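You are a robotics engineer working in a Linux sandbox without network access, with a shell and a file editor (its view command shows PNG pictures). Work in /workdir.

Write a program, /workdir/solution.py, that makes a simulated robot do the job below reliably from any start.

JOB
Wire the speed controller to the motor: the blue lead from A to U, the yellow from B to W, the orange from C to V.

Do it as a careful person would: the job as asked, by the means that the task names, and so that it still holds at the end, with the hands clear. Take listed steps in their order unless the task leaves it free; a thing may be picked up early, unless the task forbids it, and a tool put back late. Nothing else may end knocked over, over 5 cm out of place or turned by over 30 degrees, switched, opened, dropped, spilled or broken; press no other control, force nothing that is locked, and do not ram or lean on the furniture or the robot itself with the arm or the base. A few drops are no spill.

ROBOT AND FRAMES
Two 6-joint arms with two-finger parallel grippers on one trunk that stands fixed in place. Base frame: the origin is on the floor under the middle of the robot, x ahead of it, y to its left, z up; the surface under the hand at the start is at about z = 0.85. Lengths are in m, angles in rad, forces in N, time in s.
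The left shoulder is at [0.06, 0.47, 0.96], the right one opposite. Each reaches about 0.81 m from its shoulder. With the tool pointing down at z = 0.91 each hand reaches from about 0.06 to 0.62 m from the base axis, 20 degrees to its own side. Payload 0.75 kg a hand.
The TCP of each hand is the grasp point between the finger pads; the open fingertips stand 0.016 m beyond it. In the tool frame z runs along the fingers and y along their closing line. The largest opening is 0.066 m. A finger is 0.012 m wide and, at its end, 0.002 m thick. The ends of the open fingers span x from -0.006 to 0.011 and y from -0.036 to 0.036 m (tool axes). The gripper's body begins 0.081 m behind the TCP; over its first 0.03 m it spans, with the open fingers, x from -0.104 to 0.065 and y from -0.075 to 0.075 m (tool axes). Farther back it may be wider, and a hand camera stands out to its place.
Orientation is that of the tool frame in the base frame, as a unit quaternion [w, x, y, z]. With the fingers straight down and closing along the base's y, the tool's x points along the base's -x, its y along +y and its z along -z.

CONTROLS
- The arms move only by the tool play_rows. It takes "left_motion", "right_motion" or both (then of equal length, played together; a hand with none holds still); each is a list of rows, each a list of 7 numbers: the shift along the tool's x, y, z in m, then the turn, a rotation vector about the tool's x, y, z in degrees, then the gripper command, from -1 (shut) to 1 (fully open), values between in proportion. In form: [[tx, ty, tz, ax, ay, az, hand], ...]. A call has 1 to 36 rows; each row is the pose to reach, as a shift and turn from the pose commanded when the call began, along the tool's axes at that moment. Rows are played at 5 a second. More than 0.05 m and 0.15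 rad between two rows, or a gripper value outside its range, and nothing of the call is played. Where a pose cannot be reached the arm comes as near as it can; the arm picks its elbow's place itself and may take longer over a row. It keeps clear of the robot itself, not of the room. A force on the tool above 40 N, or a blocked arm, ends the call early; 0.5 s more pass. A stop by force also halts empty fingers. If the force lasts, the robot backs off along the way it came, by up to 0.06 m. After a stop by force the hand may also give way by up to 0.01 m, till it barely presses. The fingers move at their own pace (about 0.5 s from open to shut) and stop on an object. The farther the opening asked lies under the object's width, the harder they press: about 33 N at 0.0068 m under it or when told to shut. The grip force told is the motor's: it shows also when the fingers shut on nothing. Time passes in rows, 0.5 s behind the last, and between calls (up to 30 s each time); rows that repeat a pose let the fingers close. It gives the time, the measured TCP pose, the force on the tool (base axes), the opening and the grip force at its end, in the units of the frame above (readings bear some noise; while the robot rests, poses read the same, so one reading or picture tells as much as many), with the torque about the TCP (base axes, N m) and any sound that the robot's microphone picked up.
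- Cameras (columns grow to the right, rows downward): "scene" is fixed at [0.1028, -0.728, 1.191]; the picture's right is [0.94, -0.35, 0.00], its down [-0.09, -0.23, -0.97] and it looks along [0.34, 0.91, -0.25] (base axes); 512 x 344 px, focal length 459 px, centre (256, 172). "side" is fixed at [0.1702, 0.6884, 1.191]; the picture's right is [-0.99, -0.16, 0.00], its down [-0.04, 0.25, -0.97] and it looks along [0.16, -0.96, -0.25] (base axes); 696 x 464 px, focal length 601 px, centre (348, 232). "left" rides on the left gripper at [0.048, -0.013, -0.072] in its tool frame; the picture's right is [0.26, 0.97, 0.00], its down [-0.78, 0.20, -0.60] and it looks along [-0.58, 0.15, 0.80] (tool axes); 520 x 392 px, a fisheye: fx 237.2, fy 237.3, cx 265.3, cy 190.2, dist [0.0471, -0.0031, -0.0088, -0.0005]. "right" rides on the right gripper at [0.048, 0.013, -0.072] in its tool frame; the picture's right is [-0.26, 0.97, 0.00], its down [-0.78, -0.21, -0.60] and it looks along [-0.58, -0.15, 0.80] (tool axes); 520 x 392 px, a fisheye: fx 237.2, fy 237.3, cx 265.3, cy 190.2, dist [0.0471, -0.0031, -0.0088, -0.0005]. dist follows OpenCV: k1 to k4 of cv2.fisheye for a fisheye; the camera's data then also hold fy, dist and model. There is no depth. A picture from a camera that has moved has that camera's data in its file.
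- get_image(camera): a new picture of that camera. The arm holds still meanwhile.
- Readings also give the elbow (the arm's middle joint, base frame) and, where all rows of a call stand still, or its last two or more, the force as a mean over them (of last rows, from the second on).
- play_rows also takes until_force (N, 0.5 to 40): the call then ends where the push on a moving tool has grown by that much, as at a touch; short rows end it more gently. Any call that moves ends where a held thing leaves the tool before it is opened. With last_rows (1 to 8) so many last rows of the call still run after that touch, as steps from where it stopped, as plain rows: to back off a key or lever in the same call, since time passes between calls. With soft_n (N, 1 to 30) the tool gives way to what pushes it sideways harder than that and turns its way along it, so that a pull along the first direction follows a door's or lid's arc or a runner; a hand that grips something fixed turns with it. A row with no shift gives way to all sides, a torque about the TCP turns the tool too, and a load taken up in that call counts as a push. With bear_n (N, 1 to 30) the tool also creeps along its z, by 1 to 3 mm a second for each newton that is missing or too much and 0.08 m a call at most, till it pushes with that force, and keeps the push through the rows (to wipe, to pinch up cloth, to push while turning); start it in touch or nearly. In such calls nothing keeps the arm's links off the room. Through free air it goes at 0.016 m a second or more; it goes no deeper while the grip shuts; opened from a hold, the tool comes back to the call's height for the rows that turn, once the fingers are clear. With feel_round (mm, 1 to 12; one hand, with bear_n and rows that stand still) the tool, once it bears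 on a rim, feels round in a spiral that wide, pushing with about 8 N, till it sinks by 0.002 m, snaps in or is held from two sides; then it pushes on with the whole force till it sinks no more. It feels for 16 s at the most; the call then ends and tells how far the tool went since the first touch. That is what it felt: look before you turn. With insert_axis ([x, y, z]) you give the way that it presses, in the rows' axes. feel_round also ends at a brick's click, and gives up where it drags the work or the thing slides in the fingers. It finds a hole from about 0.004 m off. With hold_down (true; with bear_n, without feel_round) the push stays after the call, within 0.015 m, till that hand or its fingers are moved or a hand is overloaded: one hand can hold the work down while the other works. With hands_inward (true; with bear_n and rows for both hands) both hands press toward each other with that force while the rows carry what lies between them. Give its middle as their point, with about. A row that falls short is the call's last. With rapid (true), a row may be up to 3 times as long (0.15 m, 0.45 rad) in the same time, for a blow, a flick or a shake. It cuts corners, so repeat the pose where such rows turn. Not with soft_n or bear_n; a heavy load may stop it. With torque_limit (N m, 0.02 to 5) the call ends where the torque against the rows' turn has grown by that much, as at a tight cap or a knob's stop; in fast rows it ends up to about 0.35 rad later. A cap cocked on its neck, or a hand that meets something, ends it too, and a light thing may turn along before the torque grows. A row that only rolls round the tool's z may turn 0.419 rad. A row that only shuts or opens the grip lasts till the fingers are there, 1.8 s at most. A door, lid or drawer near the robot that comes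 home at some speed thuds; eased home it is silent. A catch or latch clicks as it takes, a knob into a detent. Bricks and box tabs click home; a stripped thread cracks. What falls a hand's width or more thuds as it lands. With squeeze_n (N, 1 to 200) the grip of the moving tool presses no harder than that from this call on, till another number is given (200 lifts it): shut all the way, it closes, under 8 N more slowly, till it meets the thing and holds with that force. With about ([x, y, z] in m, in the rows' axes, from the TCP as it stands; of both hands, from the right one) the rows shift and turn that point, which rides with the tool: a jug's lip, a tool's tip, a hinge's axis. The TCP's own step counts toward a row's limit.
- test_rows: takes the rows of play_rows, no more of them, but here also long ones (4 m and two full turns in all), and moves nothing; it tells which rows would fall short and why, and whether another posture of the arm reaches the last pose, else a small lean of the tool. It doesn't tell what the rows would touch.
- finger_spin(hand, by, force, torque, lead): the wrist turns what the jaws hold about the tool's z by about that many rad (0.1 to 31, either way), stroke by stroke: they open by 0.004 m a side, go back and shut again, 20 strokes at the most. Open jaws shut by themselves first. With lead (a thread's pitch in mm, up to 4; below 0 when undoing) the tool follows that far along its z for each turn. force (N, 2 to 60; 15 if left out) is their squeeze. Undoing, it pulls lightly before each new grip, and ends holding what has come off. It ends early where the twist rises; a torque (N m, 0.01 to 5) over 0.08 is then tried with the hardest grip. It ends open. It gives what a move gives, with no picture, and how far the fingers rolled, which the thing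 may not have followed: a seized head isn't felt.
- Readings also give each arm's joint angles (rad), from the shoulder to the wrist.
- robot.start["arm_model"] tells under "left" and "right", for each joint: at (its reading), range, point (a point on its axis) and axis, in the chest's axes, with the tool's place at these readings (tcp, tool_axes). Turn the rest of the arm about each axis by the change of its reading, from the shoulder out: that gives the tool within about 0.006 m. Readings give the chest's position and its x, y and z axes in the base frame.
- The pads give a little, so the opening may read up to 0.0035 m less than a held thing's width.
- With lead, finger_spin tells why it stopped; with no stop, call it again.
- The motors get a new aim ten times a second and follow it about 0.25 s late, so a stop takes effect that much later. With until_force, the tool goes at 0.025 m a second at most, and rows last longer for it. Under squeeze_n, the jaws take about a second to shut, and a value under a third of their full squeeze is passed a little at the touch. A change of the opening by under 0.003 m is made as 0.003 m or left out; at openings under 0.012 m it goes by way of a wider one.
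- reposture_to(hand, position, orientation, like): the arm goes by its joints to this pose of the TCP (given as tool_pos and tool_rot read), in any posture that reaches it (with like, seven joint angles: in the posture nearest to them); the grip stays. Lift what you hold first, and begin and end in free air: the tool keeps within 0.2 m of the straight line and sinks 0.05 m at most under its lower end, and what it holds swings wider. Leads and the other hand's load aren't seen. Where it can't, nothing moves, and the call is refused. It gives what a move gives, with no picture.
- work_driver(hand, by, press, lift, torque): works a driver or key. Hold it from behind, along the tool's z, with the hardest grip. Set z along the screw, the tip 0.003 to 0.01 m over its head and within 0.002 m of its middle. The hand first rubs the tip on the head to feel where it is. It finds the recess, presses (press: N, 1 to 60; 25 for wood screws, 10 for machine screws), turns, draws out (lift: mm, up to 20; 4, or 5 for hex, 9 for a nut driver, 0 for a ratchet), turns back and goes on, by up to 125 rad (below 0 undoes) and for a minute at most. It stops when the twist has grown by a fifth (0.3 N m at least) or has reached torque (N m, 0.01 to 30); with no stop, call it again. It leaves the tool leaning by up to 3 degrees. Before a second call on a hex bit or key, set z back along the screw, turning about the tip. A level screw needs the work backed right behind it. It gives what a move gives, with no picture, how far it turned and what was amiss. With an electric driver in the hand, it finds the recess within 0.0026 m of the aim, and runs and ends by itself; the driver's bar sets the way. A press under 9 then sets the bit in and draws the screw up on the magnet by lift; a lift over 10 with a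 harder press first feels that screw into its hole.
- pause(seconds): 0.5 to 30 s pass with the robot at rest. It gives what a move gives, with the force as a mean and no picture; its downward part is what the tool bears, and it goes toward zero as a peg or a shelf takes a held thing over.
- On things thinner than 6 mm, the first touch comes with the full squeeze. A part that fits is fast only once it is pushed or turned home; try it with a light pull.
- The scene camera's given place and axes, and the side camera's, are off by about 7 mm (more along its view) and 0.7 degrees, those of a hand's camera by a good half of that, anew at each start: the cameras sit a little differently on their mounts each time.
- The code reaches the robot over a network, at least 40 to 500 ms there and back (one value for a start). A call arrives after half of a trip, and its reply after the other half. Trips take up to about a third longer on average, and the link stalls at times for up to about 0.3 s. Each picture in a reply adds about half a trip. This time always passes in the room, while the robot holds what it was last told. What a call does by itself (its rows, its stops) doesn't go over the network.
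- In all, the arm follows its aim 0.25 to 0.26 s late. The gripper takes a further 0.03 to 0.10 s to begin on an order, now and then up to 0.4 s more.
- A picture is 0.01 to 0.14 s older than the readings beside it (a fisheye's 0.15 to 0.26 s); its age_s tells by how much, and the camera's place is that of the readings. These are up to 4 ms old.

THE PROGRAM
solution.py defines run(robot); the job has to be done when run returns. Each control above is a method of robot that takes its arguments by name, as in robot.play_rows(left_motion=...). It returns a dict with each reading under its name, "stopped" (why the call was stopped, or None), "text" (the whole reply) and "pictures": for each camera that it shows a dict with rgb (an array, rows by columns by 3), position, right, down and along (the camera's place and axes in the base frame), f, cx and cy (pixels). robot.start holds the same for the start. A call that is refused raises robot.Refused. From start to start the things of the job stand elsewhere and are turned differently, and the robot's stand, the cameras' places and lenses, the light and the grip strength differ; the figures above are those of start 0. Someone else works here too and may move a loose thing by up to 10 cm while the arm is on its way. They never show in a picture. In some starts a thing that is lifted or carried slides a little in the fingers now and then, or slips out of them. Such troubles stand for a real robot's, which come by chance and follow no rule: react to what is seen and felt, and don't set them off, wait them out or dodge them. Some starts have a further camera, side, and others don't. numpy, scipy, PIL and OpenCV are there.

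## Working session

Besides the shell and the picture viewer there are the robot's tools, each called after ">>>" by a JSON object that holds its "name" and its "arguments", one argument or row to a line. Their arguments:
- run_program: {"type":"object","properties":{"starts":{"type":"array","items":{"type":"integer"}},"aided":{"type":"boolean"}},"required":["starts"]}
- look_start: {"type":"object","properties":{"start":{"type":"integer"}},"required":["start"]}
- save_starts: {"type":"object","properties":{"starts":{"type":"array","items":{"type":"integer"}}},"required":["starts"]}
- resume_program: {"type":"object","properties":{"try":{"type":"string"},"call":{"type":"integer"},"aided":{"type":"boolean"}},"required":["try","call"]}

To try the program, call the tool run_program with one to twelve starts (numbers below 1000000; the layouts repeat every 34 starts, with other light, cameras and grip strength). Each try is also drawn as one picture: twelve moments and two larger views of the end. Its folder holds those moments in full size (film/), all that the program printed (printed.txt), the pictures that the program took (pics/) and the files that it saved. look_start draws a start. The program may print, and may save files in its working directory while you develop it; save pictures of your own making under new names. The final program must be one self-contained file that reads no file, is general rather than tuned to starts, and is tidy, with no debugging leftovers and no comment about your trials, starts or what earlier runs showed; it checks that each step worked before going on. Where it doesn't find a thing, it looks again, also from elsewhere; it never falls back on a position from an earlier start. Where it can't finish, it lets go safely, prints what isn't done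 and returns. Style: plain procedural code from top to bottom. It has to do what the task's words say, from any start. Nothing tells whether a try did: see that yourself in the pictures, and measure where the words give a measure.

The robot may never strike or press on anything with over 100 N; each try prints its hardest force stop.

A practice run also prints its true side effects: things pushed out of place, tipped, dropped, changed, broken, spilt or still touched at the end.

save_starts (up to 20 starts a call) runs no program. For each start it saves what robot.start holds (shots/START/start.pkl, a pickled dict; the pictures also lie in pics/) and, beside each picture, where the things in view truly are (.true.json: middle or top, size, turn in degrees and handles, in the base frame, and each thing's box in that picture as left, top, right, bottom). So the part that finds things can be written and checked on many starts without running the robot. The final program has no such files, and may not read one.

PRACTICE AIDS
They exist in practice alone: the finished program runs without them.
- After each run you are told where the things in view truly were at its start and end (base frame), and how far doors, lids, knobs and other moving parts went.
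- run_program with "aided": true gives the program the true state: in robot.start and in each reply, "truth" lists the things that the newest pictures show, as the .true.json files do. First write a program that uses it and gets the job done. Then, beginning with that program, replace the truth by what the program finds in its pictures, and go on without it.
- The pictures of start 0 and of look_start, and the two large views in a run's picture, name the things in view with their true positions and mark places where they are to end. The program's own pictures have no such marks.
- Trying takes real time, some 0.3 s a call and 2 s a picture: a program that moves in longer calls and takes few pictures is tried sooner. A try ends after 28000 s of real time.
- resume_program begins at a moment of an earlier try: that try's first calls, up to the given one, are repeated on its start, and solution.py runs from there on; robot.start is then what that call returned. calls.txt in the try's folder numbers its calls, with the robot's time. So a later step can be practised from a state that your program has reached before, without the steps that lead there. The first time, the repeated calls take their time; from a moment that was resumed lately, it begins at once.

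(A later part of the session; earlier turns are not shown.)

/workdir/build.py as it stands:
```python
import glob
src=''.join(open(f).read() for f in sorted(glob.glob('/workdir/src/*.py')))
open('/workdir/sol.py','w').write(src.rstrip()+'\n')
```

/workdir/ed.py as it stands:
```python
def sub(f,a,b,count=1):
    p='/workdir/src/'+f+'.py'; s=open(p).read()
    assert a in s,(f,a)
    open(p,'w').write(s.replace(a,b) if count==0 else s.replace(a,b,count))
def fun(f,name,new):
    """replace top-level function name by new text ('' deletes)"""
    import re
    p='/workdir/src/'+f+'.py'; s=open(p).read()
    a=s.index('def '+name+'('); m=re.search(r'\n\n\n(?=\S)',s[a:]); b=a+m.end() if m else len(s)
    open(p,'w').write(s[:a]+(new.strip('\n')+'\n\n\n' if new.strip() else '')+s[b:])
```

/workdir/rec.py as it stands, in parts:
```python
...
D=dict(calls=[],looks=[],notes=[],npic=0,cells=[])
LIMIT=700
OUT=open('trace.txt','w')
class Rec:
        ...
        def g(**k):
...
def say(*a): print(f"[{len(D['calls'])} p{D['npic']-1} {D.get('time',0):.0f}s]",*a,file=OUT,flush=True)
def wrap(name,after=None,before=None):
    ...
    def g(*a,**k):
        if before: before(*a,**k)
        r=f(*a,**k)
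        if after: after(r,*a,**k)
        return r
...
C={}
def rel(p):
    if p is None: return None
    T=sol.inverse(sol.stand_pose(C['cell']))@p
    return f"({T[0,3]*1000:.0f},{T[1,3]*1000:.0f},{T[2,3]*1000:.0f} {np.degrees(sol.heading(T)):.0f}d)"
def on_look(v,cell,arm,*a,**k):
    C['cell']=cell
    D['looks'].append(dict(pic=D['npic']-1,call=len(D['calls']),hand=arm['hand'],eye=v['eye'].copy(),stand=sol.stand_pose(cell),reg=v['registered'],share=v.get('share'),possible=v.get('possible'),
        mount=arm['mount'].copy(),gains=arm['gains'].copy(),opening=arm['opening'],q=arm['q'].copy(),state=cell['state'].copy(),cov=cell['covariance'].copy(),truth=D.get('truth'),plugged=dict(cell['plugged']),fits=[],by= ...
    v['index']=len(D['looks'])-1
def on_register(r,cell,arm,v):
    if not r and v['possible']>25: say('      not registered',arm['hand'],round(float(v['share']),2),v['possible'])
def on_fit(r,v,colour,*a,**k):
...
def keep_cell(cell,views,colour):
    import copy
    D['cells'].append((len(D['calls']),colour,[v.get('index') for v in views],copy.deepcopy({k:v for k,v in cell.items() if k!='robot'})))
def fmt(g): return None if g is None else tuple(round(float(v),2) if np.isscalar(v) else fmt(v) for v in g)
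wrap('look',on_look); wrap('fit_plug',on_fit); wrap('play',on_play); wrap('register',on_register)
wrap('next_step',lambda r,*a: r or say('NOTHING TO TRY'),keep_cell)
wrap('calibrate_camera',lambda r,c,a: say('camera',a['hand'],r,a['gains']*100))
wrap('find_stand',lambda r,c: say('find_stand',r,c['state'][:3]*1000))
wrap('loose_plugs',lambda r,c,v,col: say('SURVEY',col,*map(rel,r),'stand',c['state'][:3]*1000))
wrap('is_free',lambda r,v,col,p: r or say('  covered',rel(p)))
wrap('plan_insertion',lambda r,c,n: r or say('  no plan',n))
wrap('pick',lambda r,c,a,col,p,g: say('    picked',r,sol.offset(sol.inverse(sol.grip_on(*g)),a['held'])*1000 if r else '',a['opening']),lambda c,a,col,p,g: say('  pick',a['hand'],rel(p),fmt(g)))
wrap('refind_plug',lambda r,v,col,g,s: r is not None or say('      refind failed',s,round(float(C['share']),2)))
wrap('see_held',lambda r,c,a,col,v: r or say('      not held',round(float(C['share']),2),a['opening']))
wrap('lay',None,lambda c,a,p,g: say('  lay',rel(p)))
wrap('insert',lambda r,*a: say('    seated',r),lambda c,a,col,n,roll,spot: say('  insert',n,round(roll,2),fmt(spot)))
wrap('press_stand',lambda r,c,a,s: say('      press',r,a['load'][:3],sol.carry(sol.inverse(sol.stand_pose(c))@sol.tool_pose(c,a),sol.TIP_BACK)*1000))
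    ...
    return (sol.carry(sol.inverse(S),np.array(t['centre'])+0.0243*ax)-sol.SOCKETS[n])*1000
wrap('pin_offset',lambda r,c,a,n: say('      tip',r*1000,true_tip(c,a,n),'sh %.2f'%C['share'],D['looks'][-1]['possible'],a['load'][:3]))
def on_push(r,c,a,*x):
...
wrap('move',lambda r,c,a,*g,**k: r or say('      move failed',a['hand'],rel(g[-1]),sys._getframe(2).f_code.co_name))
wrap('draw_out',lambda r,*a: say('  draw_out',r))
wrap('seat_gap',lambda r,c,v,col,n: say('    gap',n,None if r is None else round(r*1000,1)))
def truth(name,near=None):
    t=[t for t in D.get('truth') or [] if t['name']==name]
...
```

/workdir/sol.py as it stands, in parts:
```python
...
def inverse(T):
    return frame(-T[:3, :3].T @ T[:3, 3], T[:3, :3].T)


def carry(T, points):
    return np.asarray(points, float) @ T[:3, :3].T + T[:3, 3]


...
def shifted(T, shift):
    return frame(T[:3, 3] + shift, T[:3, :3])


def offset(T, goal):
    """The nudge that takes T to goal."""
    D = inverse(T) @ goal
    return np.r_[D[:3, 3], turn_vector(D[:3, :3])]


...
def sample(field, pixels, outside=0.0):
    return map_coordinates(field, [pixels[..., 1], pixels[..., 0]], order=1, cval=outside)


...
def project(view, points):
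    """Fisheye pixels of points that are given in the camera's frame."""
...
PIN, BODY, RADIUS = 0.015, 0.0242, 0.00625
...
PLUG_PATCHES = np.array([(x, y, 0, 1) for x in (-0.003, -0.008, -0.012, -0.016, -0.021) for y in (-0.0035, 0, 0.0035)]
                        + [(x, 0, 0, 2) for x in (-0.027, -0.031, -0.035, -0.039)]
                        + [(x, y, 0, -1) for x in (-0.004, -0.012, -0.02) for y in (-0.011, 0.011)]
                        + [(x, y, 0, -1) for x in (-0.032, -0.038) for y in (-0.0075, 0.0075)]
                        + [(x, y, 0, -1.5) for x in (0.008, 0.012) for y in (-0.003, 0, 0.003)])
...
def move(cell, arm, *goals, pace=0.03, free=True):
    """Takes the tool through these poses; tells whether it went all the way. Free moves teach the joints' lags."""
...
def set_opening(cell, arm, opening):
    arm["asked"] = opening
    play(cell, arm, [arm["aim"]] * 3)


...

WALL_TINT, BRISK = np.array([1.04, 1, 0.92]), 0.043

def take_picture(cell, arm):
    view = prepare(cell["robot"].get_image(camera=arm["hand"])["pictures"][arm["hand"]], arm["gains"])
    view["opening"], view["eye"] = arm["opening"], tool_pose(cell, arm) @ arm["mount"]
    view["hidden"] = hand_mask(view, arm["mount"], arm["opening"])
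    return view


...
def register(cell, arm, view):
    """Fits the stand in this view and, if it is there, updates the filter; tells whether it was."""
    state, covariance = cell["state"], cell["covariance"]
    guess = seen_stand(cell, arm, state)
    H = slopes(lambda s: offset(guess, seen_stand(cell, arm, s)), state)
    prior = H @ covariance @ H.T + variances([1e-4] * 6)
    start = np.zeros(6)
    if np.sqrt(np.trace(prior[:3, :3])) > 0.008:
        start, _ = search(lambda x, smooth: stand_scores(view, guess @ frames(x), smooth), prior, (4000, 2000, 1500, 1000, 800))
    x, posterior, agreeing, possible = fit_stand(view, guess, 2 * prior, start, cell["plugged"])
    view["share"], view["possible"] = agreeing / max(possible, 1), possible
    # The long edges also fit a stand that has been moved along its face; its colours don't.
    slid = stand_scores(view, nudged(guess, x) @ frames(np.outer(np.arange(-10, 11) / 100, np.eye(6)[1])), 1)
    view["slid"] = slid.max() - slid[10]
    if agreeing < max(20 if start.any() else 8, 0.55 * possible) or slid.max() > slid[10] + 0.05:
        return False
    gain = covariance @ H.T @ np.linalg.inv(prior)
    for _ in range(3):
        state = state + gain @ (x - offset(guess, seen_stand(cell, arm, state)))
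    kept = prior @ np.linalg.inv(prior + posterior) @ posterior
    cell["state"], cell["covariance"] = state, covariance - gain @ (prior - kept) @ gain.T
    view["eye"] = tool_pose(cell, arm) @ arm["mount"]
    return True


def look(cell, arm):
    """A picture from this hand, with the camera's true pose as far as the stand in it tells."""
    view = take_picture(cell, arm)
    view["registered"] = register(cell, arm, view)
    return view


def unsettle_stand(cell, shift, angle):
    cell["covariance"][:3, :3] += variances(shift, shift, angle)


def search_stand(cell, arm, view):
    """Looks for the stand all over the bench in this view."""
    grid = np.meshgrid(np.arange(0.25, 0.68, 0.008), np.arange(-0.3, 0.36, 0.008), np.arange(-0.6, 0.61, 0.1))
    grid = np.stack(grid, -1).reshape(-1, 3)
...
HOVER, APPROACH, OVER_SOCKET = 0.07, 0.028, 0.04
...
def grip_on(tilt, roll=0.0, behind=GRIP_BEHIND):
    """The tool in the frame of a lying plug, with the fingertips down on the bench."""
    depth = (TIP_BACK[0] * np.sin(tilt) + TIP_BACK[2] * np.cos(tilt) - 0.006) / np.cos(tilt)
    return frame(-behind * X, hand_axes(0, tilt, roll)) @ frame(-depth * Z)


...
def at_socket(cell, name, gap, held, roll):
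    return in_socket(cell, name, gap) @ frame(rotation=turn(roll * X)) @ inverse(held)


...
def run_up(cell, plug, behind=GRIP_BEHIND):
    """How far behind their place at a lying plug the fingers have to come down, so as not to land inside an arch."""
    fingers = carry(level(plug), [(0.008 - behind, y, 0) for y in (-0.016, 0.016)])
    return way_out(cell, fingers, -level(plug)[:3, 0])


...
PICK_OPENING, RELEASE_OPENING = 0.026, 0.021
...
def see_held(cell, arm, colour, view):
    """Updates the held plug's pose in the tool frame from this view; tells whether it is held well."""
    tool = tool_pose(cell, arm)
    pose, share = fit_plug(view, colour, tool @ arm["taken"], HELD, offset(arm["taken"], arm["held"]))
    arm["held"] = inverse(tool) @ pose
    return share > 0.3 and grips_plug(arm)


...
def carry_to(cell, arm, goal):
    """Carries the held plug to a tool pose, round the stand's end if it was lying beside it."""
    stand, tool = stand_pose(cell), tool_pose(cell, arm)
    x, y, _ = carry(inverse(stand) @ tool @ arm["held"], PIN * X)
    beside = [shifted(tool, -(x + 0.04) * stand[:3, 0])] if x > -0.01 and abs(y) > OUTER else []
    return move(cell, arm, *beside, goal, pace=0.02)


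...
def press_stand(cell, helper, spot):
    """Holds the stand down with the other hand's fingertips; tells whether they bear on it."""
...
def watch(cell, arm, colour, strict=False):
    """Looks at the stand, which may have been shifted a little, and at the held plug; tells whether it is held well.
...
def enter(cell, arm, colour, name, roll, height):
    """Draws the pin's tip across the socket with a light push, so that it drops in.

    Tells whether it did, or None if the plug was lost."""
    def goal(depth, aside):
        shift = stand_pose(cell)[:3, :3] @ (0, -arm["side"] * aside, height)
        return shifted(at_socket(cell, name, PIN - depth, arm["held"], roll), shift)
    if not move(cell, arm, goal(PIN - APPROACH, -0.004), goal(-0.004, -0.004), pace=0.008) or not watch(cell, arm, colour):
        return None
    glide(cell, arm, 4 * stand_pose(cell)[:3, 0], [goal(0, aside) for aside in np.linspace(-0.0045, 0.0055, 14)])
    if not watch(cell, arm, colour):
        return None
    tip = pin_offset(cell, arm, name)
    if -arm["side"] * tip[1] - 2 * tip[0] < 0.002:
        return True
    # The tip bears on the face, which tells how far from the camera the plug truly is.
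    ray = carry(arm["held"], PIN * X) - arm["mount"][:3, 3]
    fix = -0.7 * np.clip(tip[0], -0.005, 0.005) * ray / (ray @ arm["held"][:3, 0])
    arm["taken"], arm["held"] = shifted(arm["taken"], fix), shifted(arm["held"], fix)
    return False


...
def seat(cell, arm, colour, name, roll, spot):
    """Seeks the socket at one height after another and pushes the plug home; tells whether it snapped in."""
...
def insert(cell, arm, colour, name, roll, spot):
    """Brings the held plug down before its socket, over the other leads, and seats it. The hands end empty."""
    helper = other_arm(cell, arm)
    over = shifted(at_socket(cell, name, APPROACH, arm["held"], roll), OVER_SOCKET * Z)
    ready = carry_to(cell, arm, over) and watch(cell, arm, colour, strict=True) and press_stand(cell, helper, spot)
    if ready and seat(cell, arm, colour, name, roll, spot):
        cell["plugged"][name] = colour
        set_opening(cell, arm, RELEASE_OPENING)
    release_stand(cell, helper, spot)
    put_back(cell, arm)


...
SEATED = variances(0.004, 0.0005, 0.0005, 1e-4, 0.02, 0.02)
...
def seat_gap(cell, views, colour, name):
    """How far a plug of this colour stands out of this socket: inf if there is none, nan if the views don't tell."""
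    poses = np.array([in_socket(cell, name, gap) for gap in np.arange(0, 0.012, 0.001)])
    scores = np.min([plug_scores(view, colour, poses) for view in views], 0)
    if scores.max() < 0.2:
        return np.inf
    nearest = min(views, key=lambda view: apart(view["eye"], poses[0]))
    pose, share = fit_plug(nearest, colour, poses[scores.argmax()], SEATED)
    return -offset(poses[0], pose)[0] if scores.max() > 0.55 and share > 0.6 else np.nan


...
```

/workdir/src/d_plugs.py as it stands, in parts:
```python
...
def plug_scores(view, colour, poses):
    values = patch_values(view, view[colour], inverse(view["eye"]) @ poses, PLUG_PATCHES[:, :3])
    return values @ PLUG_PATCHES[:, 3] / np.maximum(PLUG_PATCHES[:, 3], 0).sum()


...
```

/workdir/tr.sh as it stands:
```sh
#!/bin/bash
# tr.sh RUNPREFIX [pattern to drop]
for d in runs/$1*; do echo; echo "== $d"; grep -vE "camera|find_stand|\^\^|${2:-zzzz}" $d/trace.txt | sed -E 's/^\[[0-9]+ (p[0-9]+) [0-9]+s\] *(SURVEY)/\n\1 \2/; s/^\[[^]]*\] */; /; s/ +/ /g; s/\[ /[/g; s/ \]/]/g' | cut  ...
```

View /workdir/v/a.png

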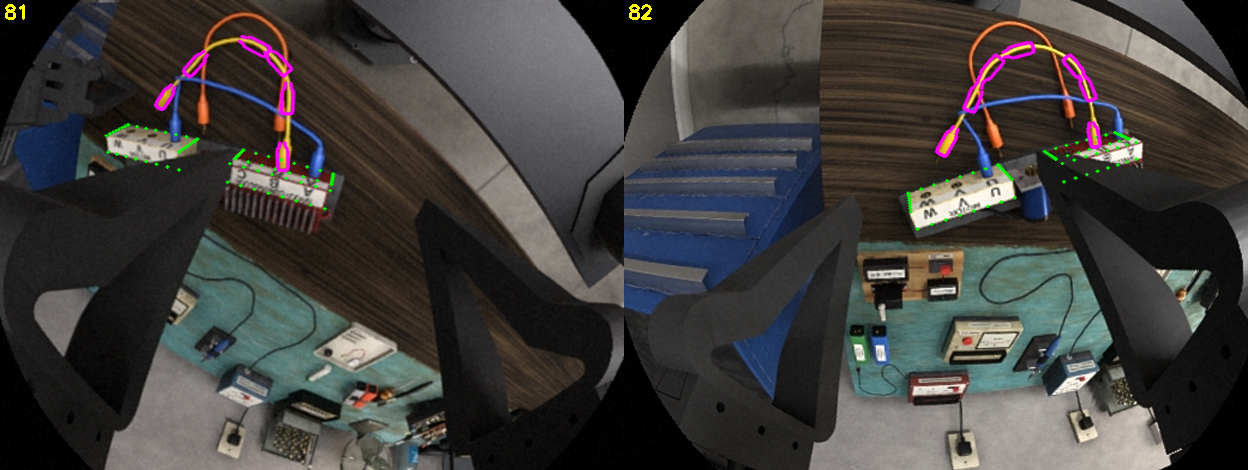

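```bash
cd /workdir && python3 - <<'E'
from ed import *
sub('f_looking','''    view["slid"] = slid.max() - slid[10]
    if agreeing < max(20 if start.any() else 8, 0.55 * possible) or slid.max() > slid[10] + 0.05:
        return False
''','''    view["slid"], view["surprise"] = slid.max() - slid[10], x @ np.linalg.solve(prior + posterior, x)
    fits = agreeing >= max(20 if start.any() else 8, 0.55 * possible) and x @ np.linalg.solve(prior + posterior, x) < 60
    if not fits or slid.max() - slid[10] > (0.04 if possible > 100 else 0.13):
        return False
''')
fun('f_looking','look','''
def look(cell, arm):
    """A picture from this hand, with the camera's true pose as far as the stand in it tells.

    A stand that ought to show well but doesn't fit is taken to have been shifted a little."""
    view, covariance = take_picture(cell, arm), cell["covariance"].copy()
    view["registered"] = register(cell, arm, view)
    if not view["registered"] and view["possible"] > WELL_SHOWN:
        unsettle_stand(cell, 0.008, 0.04)
        view["registered"] = register(cell, arm, view)
        if not view["registered"]:
            cell["covariance"] = covariance
    return view
''')
sub('f_looking','WALL_TINT, BRISK = np.array([1.04, 1, 0.92]), 0.043','WALL_TINT, BRISK, WELL_SHOWN = np.array([1.04, 1, 0.92]), 0.043, 40')
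fun('h_handling','watch','')
sub('h_handling','''    if not move(cell, arm, goal(PIN - APPROACH, -0.004), goal(-0.004, -0.004), pace=0.008) or not watch(cell, arm, colour):
        return None
''','''    near = move(cell, arm, goal(PIN - APPROACH, -0.004), goal(-0.004, -0.004), pace=0.008)
    if not near or not see_held(cell, arm, colour, look(cell, arm)):
        return None
''')
sub('h_handling','watch(cell, arm, colour):','see_held(cell, arm, colour, look(cell, arm)):',0)
sub('h_handling','''    over = shifted(at_socket(cell, name, APPROACH, arm["held"], roll), OVER_SOCKET * Z)
    ready = carry_to(cell, arm, over) and watch(cell, arm, colour, strict=True) and press_stand(cell, helper, spot)
    if ready and seat(cell, arm, colour, name, roll, spot):
        cell["plugged"][name] = colour
        set_opening(cell, arm, RELEASE_OPENING)
''','''    if carry_to(cell, arm, shifted(at_socket(cell, name, APPROACH, arm["held"], roll), OVER_SOCKET * Z)):
        view = look(cell, arm)
        ready = (view["registered"] or view["possible"] <= WELL_SHOWN) and see_held(cell, arm, colour, view)
        if ready and press_stand(cell, helper, spot) and seat(cell, arm, colour, name, roll, spot):
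            cell["plugged"][name] = colour
            set_opening(cell, arm, RELEASE_OPENING)
''')
sub('i_wiring','''    scores = np.min([plug_scores(view, colour, poses) for view in views], 0)
    if scores.max() < 0.2:''','''    covered = lambda view: sample(view["hidden"], project(view, carry(inverse(view["eye"]) @ poses[0], PLUG_PATCHES[:, :3])), 1)
    views = [view for view in views if covered(view).mean() < 0.25]
    if not views:
        return np.nan
    scores = np.min([plug_scores(view, colour, poses) for view in views], 0)
    if scores.max() < 0.2:''')
E
python3 build.py; python3 - <<'E'
s=open('rec.py').read()
s=s.replace("LIMIT=700","LIMIT=1000")
s=s.replace("possible=v.get('possible'),","possible=v.get('possible'),surprise=v.get('surprise'),slid=v.get('slid'),")
s=s.replace("""say('      not registered',arm['hand'],round(float(v['share']),2),v['possible'])""","""say('      unreg',arm['hand'][0],'%.2f/%d s%d d%.2f'%(v['share'],v['possible'],v['surprise'],v['slid']))""")
s=s.replace("wrap('next_step',lambda r,*a: r or say('NOTHING TO TRY'),keep_cell)","wrap('next_step',lambda r,*a: r or say('NOTHING TO TRY'))\nwrap('check_sockets',on_check,pre_check)")
s=s.replace("def fmt(g)","""def pre_check(cell,views):
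    C['before']=set(cell['plugged']); keep_cell(cell,views,'')
def on_check(r,cell,views):
    say('SURVEY',''.join(cell['plugged']),'stand',cell['state'][:3]*1000,*(['CHANGED',C['before']^set(cell['plugged'])] if C['before']!=set(cell['plugged']) else []),*([r] if r else []))
def fmt(g)""")
s=s.replace("wrap('loose_plugs',lambda r,c,v,col: say('SURVEY',col,*map(rel,r),'stand',c['state'][:3]*1000))","wrap('find_plugs',lambda r,c,v,col: say('  ',col,*map(rel,r),*(['EXTRA VIEWS',len(v)] if len(v)>2 else [])))")
s=s.replace("say('  pick',a['hand'],rel(p),fmt(g))","say('  pick',a['hand'][0],rel(p),fmt(g[:2]),'run-up %d'%(1000*sol.run_up(c,p)))")
s=s.replace("say('    picked',r,sol.offset(sol.inverse(sol.grip_on(*g)),a['held'])*1000 if r else '',a['opening'])","r or say('    PICK FAILED')")
s=s.replace("wrap('lay',None,lambda c,a,p,g: say('  lay',rel(p)))","wrap('set_down',None,lambda c,a,p: say('  set down',rel(p@a['held'])))")
s=s.replace("wrap('insert',lambda r,*a: say('    seated',r),","wrap('insert',lambda r,c,a,col,n,*x: say('    seated' if n in c['plugged'] else '    NOT SEATED'),")
s=s.replace("wrap('draw_out',lambda r,*a: say('  draw_out',r))","wrap('draw_out',lambda r,*a: say('  drawn',r),lambda c,col,p: say('  DRAW OUT',rel(p)))\nwrap('reseat',None,lambda c,n,*a: say('  RESEAT',n))\nwrap('set_opening',lambda r,c,a,o: o==0 and not 0.0095<a['opening']<0.012 and say('      shut on',a['opening']))")
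s=s.replace("wrap('seat_gap',lambda r,c,v,col,n: say('    gap',n,None if r is None else round(r*1000,1)))\n","")
s=s.replace("wrap('pin_offset',lambda r,c,a,n: say(","wrap('pin_offset',lambda r,c,a,n: sys._getframe(2).f_code.co_name=='enter' and say(")
s=s.replace("a['hand'],r,a['gains']*100","a['hand'],a['gains']*100")
open('rec.py','w').write(s)
E
python3 -c "import rec"; rm -f trace.txt; cat solution.py
```

```text
import sys
sys.path.insert(0,'/workdir')
import rec, sol
def run(robot): rec.main(robot,sol.run)
```

>>> {"name": "run_program", "arguments": {
  "starts": [0,3,7,20],
  "aided": true
}}

```text
start 0: the program ran to its end; ended at 568 s after 320 calls; force stops 0; side effects: none; picture: runs/018_start0/film.png
truly, at the start (base frame, m): yellow lead middle [0.298, 0.137, 0.853]; yellow plug middle [0.385, 0.169, 0.856], turned -101.0 degrees; yellow plug middle [0.366, 0.075, 0.856], turned -101.0 degrees; orange lead middle [0.288, -0.045, 0.853]; orange plug middle [0.366, 0.003, 0.856], turned -90.0 degrees; orange plug middle [0.366, -0.093, 0.856], turned -90.0 degrees; blue lead middle [0.289, -0.179, 0.853]; blue plug middle [0.367, -0.13, 0.856], turned -89.0 degrees; blue plug middle [0.369, -0.226, 0.856], turned -89.0 degrees; motor test stand middle [0.487, -0.015, 0.883], turned -90.0 degrees; receiver switch middle [0.563, -0.096, 0.873], slid to 0.0 (shut 0.0, open 0.01); servo test board middle [0.595, -0.14, 0.872], turned -84.0 degrees; servo arm middle [0.627, -0.182, 0.899], turned to -0.0 degrees (shut -50.0, open 50.0)
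truly, at the end (base frame, m): yellow lead middle [0.393, -0.033, 0.877]; yellow plug middle [0.445, 0.071, 0.882], turned -89.0 degrees; yellow plug middle [0.445, -0.137, 0.882], turned -91.0 degrees; orange lead middle [0.371, -0.033, 0.876]; orange plug middle [0.446, 0.035, 0.882], turned -90.0 degrees; orange plug middle [0.445, -0.101, 0.882], turned -90.0 degrees; blue lead middle [0.379, 0.021, 0.87]; blue plug middle [0.446, 0.107, 0.882], turned -90.0 degrees; blue plug middle [0.445, -0.065, 0.882], turned -90.0 degrees; spares tray middle [0.59, 0.365, 0.857], turned -87.0 degrees; new charge port middle [0.637, 0.337, 0.86], turned -87.0 degrees; servo arm middle [0.627, -0.182, 0.899], turned to -0.0 degrees (shut -50.0, open 50.0); receiver switch middle [0.563, -0.096, 0.873], slid to 0.0 (shut 0.0, open 0.01); servo test board middle [0.595, -0.14, 0.872], turned -84.0 degrees; motor test stand middle [0.487, -0.015, 0.883], turned -90.0 degrees
truly, parts that move: receiver switch slides from 0 (shut) to 10 (open) mm: 0 at the start, 0 to 0 on the way, 0 at the end; servo arm turns from -50 (shut) to 50 (open) degrees: -0 at the start, -0 to -0 on the way, -0 at the end; tester button slides from 0 (shut) to 3 (open) mm: -0 at the start, -0 to -0 on the way, -0 at the end
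All three leads are plugged in.

start 3: the program ran to its end; ended at 647 s after 325 calls; force stops 0; side effects: none; picture: runs/018_start3/film.png
truly, at the start (base frame, m): yellow lead middle [0.299, 0.135, 0.853]; yellow plug middle [0.364, 0.2, 0.856], turned -77.0 degrees; yellow plug middle [0.386, 0.106, 0.856], turned -77.0 degrees; orange lead middle [0.288, -0.063, 0.853]; orange plug middle [0.329, 0.02, 0.856], turned -58.0 degrees; orange plug middle [0.38, -0.062, 0.856], turned -58.0 degrees; blue lead middle [0.32, -0.156, 0.853]; blue plug middle [0.401, -0.112, 0.856], turned -93.0 degrees; blue plug middle [0.396, -0.208, 0.856], turned -93.0 degrees; motor test stand middle [0.478, 0.019, 0.883], turned -89.0 degrees; receiver switch middle [0.563, -0.096, 0.873], slid to 0.0 (shut 0.0, open 0.01); servo test board middle [0.595, -0.14, 0.872], turned -84.0 degrees; servo arm middle [0.627, -0.182, 0.899], turned to -0.0 degrees (shut -50.0, open 50.0)
truly, at the end (base frame, m): yellow lead middle [0.385, -0.001, 0.877]; yellow plug middle [0.435, 0.103, 0.882], turned -88.0 degrees; yellow plug middle [0.439, -0.104, 0.882], turned -89.0 degrees; orange lead middle [0.362, -0.001, 0.876]; orange plug middle [0.435, 0.068, 0.882], turned -89.0 degrees; orange plug middle [0.437, -0.068, 0.882], turned -89.0 degrees; blue lead middle [0.37, 0.052, 0.87]; blue plug middle [0.434, 0.14, 0.882], turned -88.0 degrees; blue plug middle [0.437, -0.032, 0.882], turned -89.0 degrees; spares tray middle [0.59, 0.365, 0.857], turned -87.0 degrees; motor test stand middle [0.478, 0.019, 0.883], turned -89.0 degrees; servo arm middle [0.627, -0.182, 0.899], turned to -0.0 degrees (shut -50.0, open 50.0); new battery plug middle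 [0.626, 0.398, 0.856], turned -90.0 degrees; new charge port middle [0.637, 0.337, 0.86], turned -87.0 degrees; receiver switch middle [0.563, -0.096, 0.873], slid to 0.0 (shut 0.0, open 0.01); servo test board middle [0.595, -0.14, 0.872], turned -84.0 degrees
truly, parts that move: receiver switch slides from 0 (shut) to 10 (open) mm: 0 at the start, 0 to 0 on the way, 0 at the end; servo arm turns from -50 (shut) to 50 (open) degrees: -0 at the start, -0 to -0 on the way, -0 at the end; tester button slides from 0 (shut) to 3 (open) mm: -0 at the start, -0 to -0 on the way, -0 at the end
All three leads are plugged in.

start 7: the program ran to its end; ended at 634 s after 333 calls; force stops 0; side effects: none; picture: runs/018_start7/film.png
truly, at the start (base frame, m): yellow lead middle [0.254, 0.234, 0.853]; yellow plug middle [0.346, 0.226, 0.856], turned -127.0 degrees; yellow plug middle [0.289, 0.149, 0.856], turned -127.0 degrees; orange lead middle [0.241, 0.013, 0.853]; orange plug middle [0.319, 0.061, 0.856], turned -90.0 degrees; orange plug middle [0.319, -0.035, 0.856], turned -90.0 degrees; blue lead middle [0.266, -0.116, 0.853]; blue plug middle [0.347, -0.071, 0.856], turned -92.0 degrees; blue plug middle [0.343, -0.167, 0.856], turned -92.0 degrees; motor test stand middle [0.437, 0.035, 0.883], turned -90.0 degrees; cover screw middle [0.499, 0.388, 0.854], turned 3.0 degrees; receiver switch middle [0.513, -0.046, 0.873], slid to 0.0 (shut 0.0, open 0.01); cover screw middle [0.511, 0.388, 0.854], turned 3.0 degrees; servo test board middle [0.545, -0.09, 0.872], turned -84.0 degrees; spares tray middle [0.54, 0.415, 0.857], turned -87.0 degrees; servo arm middle [0.577, -0.132, 0.899], turned to -0.0 degrees (shut -50.0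, open 50.0)
truly, at the end (base frame, m): yellow lead middle [0.342, 0.018, 0.876]; yellow plug middle [0.395, 0.121, 0.882], turned -89.0 degrees; yellow plug middle [0.394, -0.087, 0.882], turned -91.0 degrees; orange lead middle [0.321, 0.017, 0.876]; orange plug middle [0.395, 0.085, 0.882], turned -90.0 degrees; orange plug middle [0.395, -0.051, 0.882], turned -90.0 degrees; blue lead middle [0.329, 0.071, 0.871]; blue plug middle [0.395, 0.157, 0.882], turned -90.0 degrees; blue plug middle [0.395, -0.015, 0.882], turned -90.0 degrees; cover screw middle [0.499, 0.388, 0.854], turned 3.0 degrees; cover screw middle [0.511, 0.388, 0.854], turned 3.0 degrees; spares tray middle [0.54, 0.415, 0.857], turned -87.0 degrees; new charge port middle [0.587, 0.387, 0.86], turned -87.0 degrees; motor test stand middle [0.437, 0.035, 0.883], turned -90.0 degrees; new battery plug middle [0.576, 0.448, 0.856], turned -90.0 degrees; servo arm middle [0.577, -0.132, 0.899], turned to -0.0 degrees (shut -50.0, open 50.0)
truly, parts that move: receiver switch slides from 0 (shut) to 10 (open) mm: 0 at the start, 0 to 0 on the way, 0 at the end; servo arm turns from -50 (shut) to 50 (open) degrees: -0 at the start, -0 to -0 on the way, -0 at the end; tester button slides from 0 (shut) to 3 (open) mm: -0 at the start, -0 to -0 on the way, -0 at the end
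All three leads are plugged in.

start 20: the program ran to its end; ended at 71 s after 44 calls; force stops 0; side effects: none; picture: runs/018_start20/film.png
truly, at the start (base frame, m): yellow lead middle [0.241, 0.105, 0.853]; yellow plug middle [0.303, 0.173, 0.856], turned -74.0 degrees; yellow plug middle [0.33, 0.081, 0.856], turned -74.0 degrees; orange lead middle [0.257, -0.058, 0.853]; orange plug middle [0.327, 0.001, 0.856], turned -81.0 degrees; orange plug middle [0.342, -0.094, 0.856], turned -81.0 degrees; blue lead middle [0.24, -0.191, 0.853]; blue plug middle [0.314, -0.136, 0.856], turned -85.0 degrees; blue plug middle [0.323, -0.232, 0.856], turned -85.0 degrees; motor test stand middle [0.434, -0.047, 0.883], turned -90.0 degrees; receiver switch middle [0.513, -0.096, 0.873], slid to 0.0 (shut 0.0, open 0.01); servo arm middle [0.577, -0.182, 0.899], turned to -0.0 degrees (shut -50.0, open 50.0); servo test board middle [0.545, -0.14, 0.872], turned -84.0 degrees; cover screw middle [0.487, 0.337, 0.854], turned 3.0 degrees; cover screw middle [0.499, 0.338, 0.854], turned 3.0 degrees; cover screw middle [0.523, 0.339, 0.854], turned 3.0 degrees
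truly, at the end (base frame, m): yellow lead middle [0.241, 0.105, 0.853]; yellow plug middle [0.303, 0.173, 0.856], turned -74.0 degrees; yellow plug middle [0.33, 0.081, 0.856], turned -74.0 degrees; orange lead middle [0.257, -0.058, 0.853]; orange plug middle [0.327, 0.001, 0.856], turned -81.0 degrees; orange plug middle [0.342, -0.094, 0.856], turned -81.0 degrees; blue lead middle [0.24, -0.191, 0.853]; blue plug middle [0.314, -0.136, 0.856], turned -85.0 degrees; blue plug middle [0.323, -0.232, 0.856], turned -85.0 degrees; cover screw middle [0.523, 0.339, 0.854], turned 3.0 degrees; spares tray middle [0.54, 0.365, 0.857], turned -87.0 degrees; new battery lead middle [0.548, 0.382, 0.854]; new board plug middle [0.579, 0.371, 0.855], turned -90.0 degrees; new charge port middle [0.587, 0.337, 0.86], turned -87.0 degrees; new battery plug middle [0.576, 0.398, 0.856], turned -90.0 degrees; servo arm middle [0.577, -0.182, 0.899], turned to -0.0 degrees (shut -50.0, open 50.0)
truly, parts that move: receiver switch slides from 0 (shut) to 10 (open) mm: 0 at the start, 0 to 0 on the way, 0 at the end; servo arm turns from -50 (shut) to 50 (open) degrees: -0 at the start, -0 to -0 on the way, -0 at the end; tester button slides from 0 (shut) to 3 (open) mm: -0 at the start, -0 to -0 on the way, -0 at the end
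The test stand can't be found.
Not done: blue in A, blue in U, yellow in B, yellow in W, orange in C, orange in V
```

```bash
cd /workdir; ./tr.sh 018 "press True" 150
```

```text
== runs/018_start0

p9 SURVEY stand [455.6 -6.7 8.4]; blue (-78,-116,7 0d) (-77,-212,8 0d); pick r (-78,-116,7 0d) (0.26, 0.0) run-up 0; set down (-65,-9,5 34d)
p16 SURVEY stand [455. -5.3 17.1]; blue (-65,-13,6 32d) (-76,-217,7 -41d); pick r (-76,-217,7 -41d) (0.26, 0.0) run-up 0; insert U 0.22 (0.04, -1.3, 0.44, 0.0); tip [3. 0. -2.] [3.2 0.6 0.7] sh 0.56 57 [-9.6 -9.2 -0.1]; push True 2.2F-10,-3,-2 7.0F-11,-3,-1 9.0F-17,-5,-2 13.6F-17,-1,-6 13.7F-2,-2,-1 helper [-0.1 -0. -0.]; seated
p27 SURVEY U stand [455.4 -10.9 1.6]; blue (-44,-5,6 -16d); pick l (-44,-5,6 -16d) (0.26, 0.0) run-up 0; insert A -0.22 (0.04, 1.3, 0.6, 0.0); tip [-0.5 -3.8 1.3] [-0.7 -4. 2.4] sh 0.88 51 [-8.4 5.3 -0.6]; tip [-0.4 -4.3 2.6] [-0.7 -5. 4.4] sh 0.85 55 [-8.2 5.9 1.1]; tip [3.9 0.4 -1.9] [2.3 -0.6 0.4] sh 0.83 49 [-6.2 4.3 -0.5]; push True 5.7F-6,0,-5 7.9F-12,1,-5 12.1F-15,0,-5 11.9F-7,3,-1 helper [-0.1 0. -0.]; seated
p42 SURVEY UA stand [456. -12.5 -1.3]; yellow (-62,183,6 -11d) (-83,89,6 -11d); pick l (-83,89,6 -11d) (0.26, 0.0) run-up 20; set down (-115,-19,6 -0d)
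p48 SURVEY UA stand [457.1 -12.7 1.1]; yellow (-102,135,7 27d) (-114,-21,8 -4d); pick l (-102,135,7 27d) (0.26, 0.0) run-up 0; insert B -0.35 (0.04, 1.3, 0.6, 0.26); tip [3.5 -0.1 -0.6] [3.3 0.4 0.] sh 0.98 67 [-6.4 5.1 -0.6]; push True 4.9F-4,-1,-4 7.4F-10,0,-6 8.9F-16,1,-2 12.9F-16,-1,-6 12.6F-5,2,2 helper [0.1 0.1 -0.1]; seated
p59 SURVEY UAB stand [455.1 -10.5 4.4]; yellow (-114,-30,6 -42d); pick r (-114,-30,6 -42d) (0.26, 0.0) run-up 4; insert W 0.22 (-0.04, -1.3, 0.6, 0.0); tip [1.2 3.7 0.] [-0.8 1.6 3.7] sh 0.65 43 [-6.5 -3.3 -0.2]; push False 0.3F-11,-4,0 0.5F-13,-2,-2 0.6F-5,-2,0 helper [-0.5 0.2 -0.1]; tip [0.8 2.4 2.8] [-0.8 0.6 7.1] sh 0.62 45 [-7.4 -4.6 -0.6]; push False 0.4F-9,-3,0 0.6F-15,-4,-3 0.7F-4,-2,2 helper [-0.3 0.1 0.]; tip [2.6 2.4 -3.3] [0.2 0.6 1.5] sh 0.65 37 [-6.5 -2.7 -0.6]; push True 4.1F-5,-1,-5 9.1F-8,1,-4 14.9F-13,0,-5 15.1F-5,-3,0 helper [-0.4 0.1 -0.1]; seated
p76 SURVEY UABW stand [453.6 -13.3 0.5]; orange (-81,20,7 0d) (-80,-77,8 1d); pick l (-81,20,7 0d) (0.26, 0.0) run-up 28; insert C -0.22 (-0.04, 1.3, 0.44, 0.0); tip [4.4 0.6 -1.2] [3.3 -0.2 0.] sh 0.85 49 [-4.1 4.3 0.1]; push True 6.2F-6,1,-3 9.7F-12,2,-4 13.0F-12,-1,-6 13.0F-6,4,1 helper [0.1 0. -0.1]; seated
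p86 SURVEY UABWC stand [453.9 -12.7 0.7]; orange (-80,-84,8 -35d); pick r (-80,-84,8 -35d) (0.26, 0.0) run-up 28; insert V 0.1 (0.04, -1.3, 0.26, 0.0); unreg r 0.53/36 s0 d0.00; tip [4.6 0.3 -2.1] [3.2 0.2 0.7] sh 0.58 36 [-5.3 -4.2 -1.8]; push True 5.3F-7,-1,-2 11.6F-9,-1,-5 11.9F-5,-3,2 helper [-0.7 0.3 -0.2]; seated
p97 SURVEY UABWCV stand [454.4 -13.3 1.]; real 1042 cpu 38
== runs/018_start20
; unreg l 0.99/103 s1 d0.04; unreg l 1.00/102 s2 d0.04; unreg l 1.02/102 s3 d0.09; unreg l 1.02/101 s3 d0.08; real 68 cpu 9
== runs/018_start3

p9 SURVEY stand [446. 26.9 39.7]; blue (-38,-132,6 -5d) (-47,-228,6 -5d); pick r (-38,-132,6 -5d) (0.26, 0.0) run-up 0; set down (-67,-9,6 34d)
p16 SURVEY stand [444.8 25.7 40.8]; blue (-68,-10,7 36d) (-47,-230,6 -43d); pick r (-47,-230,6 -43d) (0.26, 0.0) run-up 0; insert U 0.22 (0.04, -1.3, 0.44, 0.0); tip [3.4 -0.1 -1.7] [3.4 -0.1 -0.2] sh 0.56 45 [-7.7 -7.7 -0.1]; push True 3.9F-9,-2,-3 7.2F-11,-2,-4 8.9F-19,-5,0 12.5F-19,-2,-4 12.5F-4,-3,3 helper [0.1 -0. -0.1]; seated
p27 SURVEY U stand [444.9 22. 36.7]; blue (-60,-14,7 -5d); pick l (-60,-14,7 -5d) (0.26, 0.0) run-up 0; insert A -0.22 (0.04, 1.3, 0.6, 0.0); tip [2.9 0.4 -1.4] [1.4 -0.6 -0.2] sh 0.67 37 [-4.1 3.5 -2.1]; push True 6.1F-2,-3,-7 10.0F-7,-3,-8 13.9F-12,-3,-8 13.7F-6,3,0 helper [0. -0.1 -0.1]; seated
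p38 SURVEY UA stand [441. 20.6 31.4]; yellow (-69,186,7 12d) (-47,94,4 11d); DRAW OUT (-47,94,4 11d); refind failed 0.003 0.52; shut on 0.0016; drawn True
p43 SURVEY UA stand [443.1 20.4 29.1]; yellow (-69,185,7 4d) (-108,76,8 -8d); pick l (-108,76,8 -8d) (0.26, 0.0) run-up 0; set down (-138,41,6 17d)
p50 SURVEY UA stand [444. 19.6 28.4]; yellow (-109,151,8 16d) (-137,40,6 14d); pick l (-109,151,8 16d) (0.26, 0.0) run-up 0; PICK FAILED
p58 SURVEY UA stand [443.2 19.3 29.1]; yellow (-109,151,8 16d) (-136,40,6 13d); pick l (-109,151,8 16d) (0.26, 0.0) run-up 0; insert B -0.1 (-0.04, 1.3, 0.26, 0.0); tip [3.1 0.3 -2.2] [2.7 -0.6 0.3] sh 0.56 31 [-5.2 6.3 -1.3]; push True 4.5F-7,3,-2 7.5F-12,2,-2 12.2F-13,1,-6 11.9F-7,3,4 helper [-0.5 -0.4 -0.3]; seated
p68 SURVEY UAB stand [441.4 18.6 29.9]; yellow (-129,22,8 -34d); pick r (-129,22,8 -34d) (0.26, 0.0) run-up 0; insert W 0.22 (-0.04, -1.3, 0.6, 0.0); tip [4.3 2. -0.7] [4.2 0. 0.4] sh 0.71 38 [-5.5 -5.5 -2.]; push True 5.2F-7,-1,-3 7.9F-11,-1,-6 12.2F-13,-1,-6 12.2F-6,-2,-1 helper [-0. 0.1 -0.]; seated
p78 SURVEY UABW stand [440.2 17.6 26.6]; orange (-111,9,8 30d) (-61,-73,7 32d); pick r (-61,-73,7 32d) (0.26, 0.0) run-up 32; insert V 0.35 (-0.04, -1.3, 0.6, -0.26); tip [3.9 1.5 -2.7] [3.8 -0.1 -0.2] sh 0.67 76 [-5.1 -6.1 -0.5]; push True 5.4F-7,-1,-4 8.2F-13,-3,-2 12.1F-15,-2,-4 12.3F-5,-3,0 helper [-0.2 0.1 -0.1]; seated
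p89 SURVEY UABWV stand [440.7 16.4 25.5]; orange (-110,16,8 42d); pick l (-110,16,8 42d) (0.26, 0.0) run-up 12; insert C -0.22 (-0.04, 1.3, 0.44, 0.0); unreg l 0.54/57 s1 d0.00; tip [2.3 -0.6 -0.9] [3.1 -0.6 -0.2] sh 0.60 34 [-6.7 6.1 -1.]; push True 4.5F-8,4,-3 7.3F-12,1,-4 11.7F-13,1,-5 11.3F-9,6,2 helper [0.1 0. -0.1]; seated
p99 SURVEY UABWVC stand [440.4 20.4 21.]; real 997 cpu 40
== runs/018_start7

p9 SURVEY stand [399.6 43.7 28.6]; blue (-48,-107,7 -3d) (-52,-203,7 -3d); pick r (-48,-107,7 -3d) (0.26, 0.0) run-up 0; set down (-67,-9,5 17d)
p16 SURVEY stand [399.4 43.2 30.7]; blue (-69,-11,8 25d) (-53,-204,7 -35d); pick r (-53,-204,7 -35d) (0.26, 0.0) run-up 0; insert U 0.22 (0.04, -1.3, 0.44, 0.0); tip [3.1 0. -3.8] [3.2 0.6 -0.3] sh 0.56 28 [-4.8 -6.8 -2.5]; push True 5.8F-8,-3,0 9.0F-12,-2,0 13.7F-14,-2,-1 13.8F-5,-4,2 helper [0.2 0.1 -0.2]; seated
p27 SURVEY U stand [398.2 35.6 12.9]; blue (-44,6,7 -10d); pick l (-44,6,7 -10d) (0.26, 0.0) run-up 0; insert A -0.22 (0.04, 1.3, 0.6, 0.0); tip [2.9 0.4 -1.2] [3.3 -0.6 0.3] sh 0.83 45 [-6.6 6.7 0.3]; push True 4.8F-6,0,-4 8.0F-10,0,-5 9.4F-16,2,-3 13.9F-16,0,-8 13.8F-5,2,-1 helper [-0.3 0. 0.3]; seated
p38 SURVEY UA stand [396.4 36.7 12.1]; yellow (-52,187,8 -36d) (-109,109,8 -37d); pick l (-109,109,8 -37d) (0.26, 0.0) run-up 0; set down (-130,-9,6 0d)
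p45 SURVEY UA stand [398.5 34.5 10.]; yellow (-101,136,6 22d) (-130,-12,8 -8d); pick l (-101,136,6 22d) (0.26, 0.0) run-up 0; insert B -0.35 (0.04, 1.3, 0.6, 0.26); tip [4. -0.2 -1.2] [2.3 0. -0.2] sh 0.90 66 [-4.5 5. -0.6]; push True 4.8F-6,-1,-4 8.3F-10,1,-5 10.1F-16,3,-2 13.5F-18,2,-4 13.7F-4,4,2 helper [0.1 0. -0.1]; seated
p55 SURVEY UAB stand [394.9 37.6 11.9]; yellow (-133,-26,8 -50d); pick r (-133,-26,8 -50d) (0.26, 0.0) run-up 0; insert W 0.22 (-0.04, -1.3, 0.6, 0.0); tip [0.7 5.5 1.2] [-0.7 5.6 4.3] sh 0.48 30 [-6.4 -4.8 -0.8]; tip [0.4 4.6 2.7] [-0.7 4.6 5.3] sh 0.54 30 [-6.4 -5. -0.7]; tip [4.6 0.5 -2.3] [3.3 0.6 0.3] sh 0.50 29 [-4.8 -5.7 1.6]; push True 6.2F-6,-2,-1 11.3F-11,-3,-2 11.6F-4,-3,2 helper [-0. -0.1 0.]; seated
p71 SURVEY UABW stand [393.9 35.5 11.4]; orange (-75,27,7 5d) (-75,-71,7 0d) EXTRA VIEWS 6; pick l (-75,27,7 5d) (0.26, 0.0) run-up 36; refind failed 0.004 0.38; refind failed 0.003 0.27; insert C -0.22 (-0.04, 1.3, 0.44, 0.0); tip [4.2 -1. 1.] [-0.7 -2.8 4.] sh 0.90 50 [-4.9 4.6 -0.9]; push False 1.2F-9,3,-1 1.7F-13,4,-2 1.6F-3,3,-1 helper [0.1 -0. -0.1]; tip [3.8 -3.1 2.5] [-0.7 -4.8 5.6] sh 0.88 49 [-5.3 4.9 -0.4]; push False 0.2F-12,6,0 0.6F-14,4,-3 0.5F-6,4,2 helper [0.1 0. -0.1]; tip [5.5 0.7 -2.6] [1.3 0.4 0.2] sh 0.98 48 [-4.7 5.9 -2.3]; push True 5.9F-7,2,-5 8.7F-13,3,-5 10.3F-15,4,-5 15.3F-17,1,-4 14.9F-6,3,-1 helper [0.1 0. -0.1]; seated
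p91 SURVEY UABWC stand [394. 37.3 11.1]; orange (-77,-76,8 -32d); pick r (-77,-76,8 -32d) (0.26, 0.0) run-up 28; insert V 0.35 (-0.04, -1.3, 0.44, -0.5); unreg l 0.00/32 s0 d0.03; tip [2.5 1.4 -2.] [1.2 0.6 0.7] sh 0.50 51 [-4. -4. -1.6]; push True 3.4F-10,-4,3 8.2F-10,-2,-3 10.2F-15,-3,-2 14.6F-17,-1,-3 14.8F-6,-2,0 helper [-0. 0.1 -0.1]; seated
p102 SURVEY UABWCV stand [392.5 36.1 10.5]; real 1145 cpu 44
```

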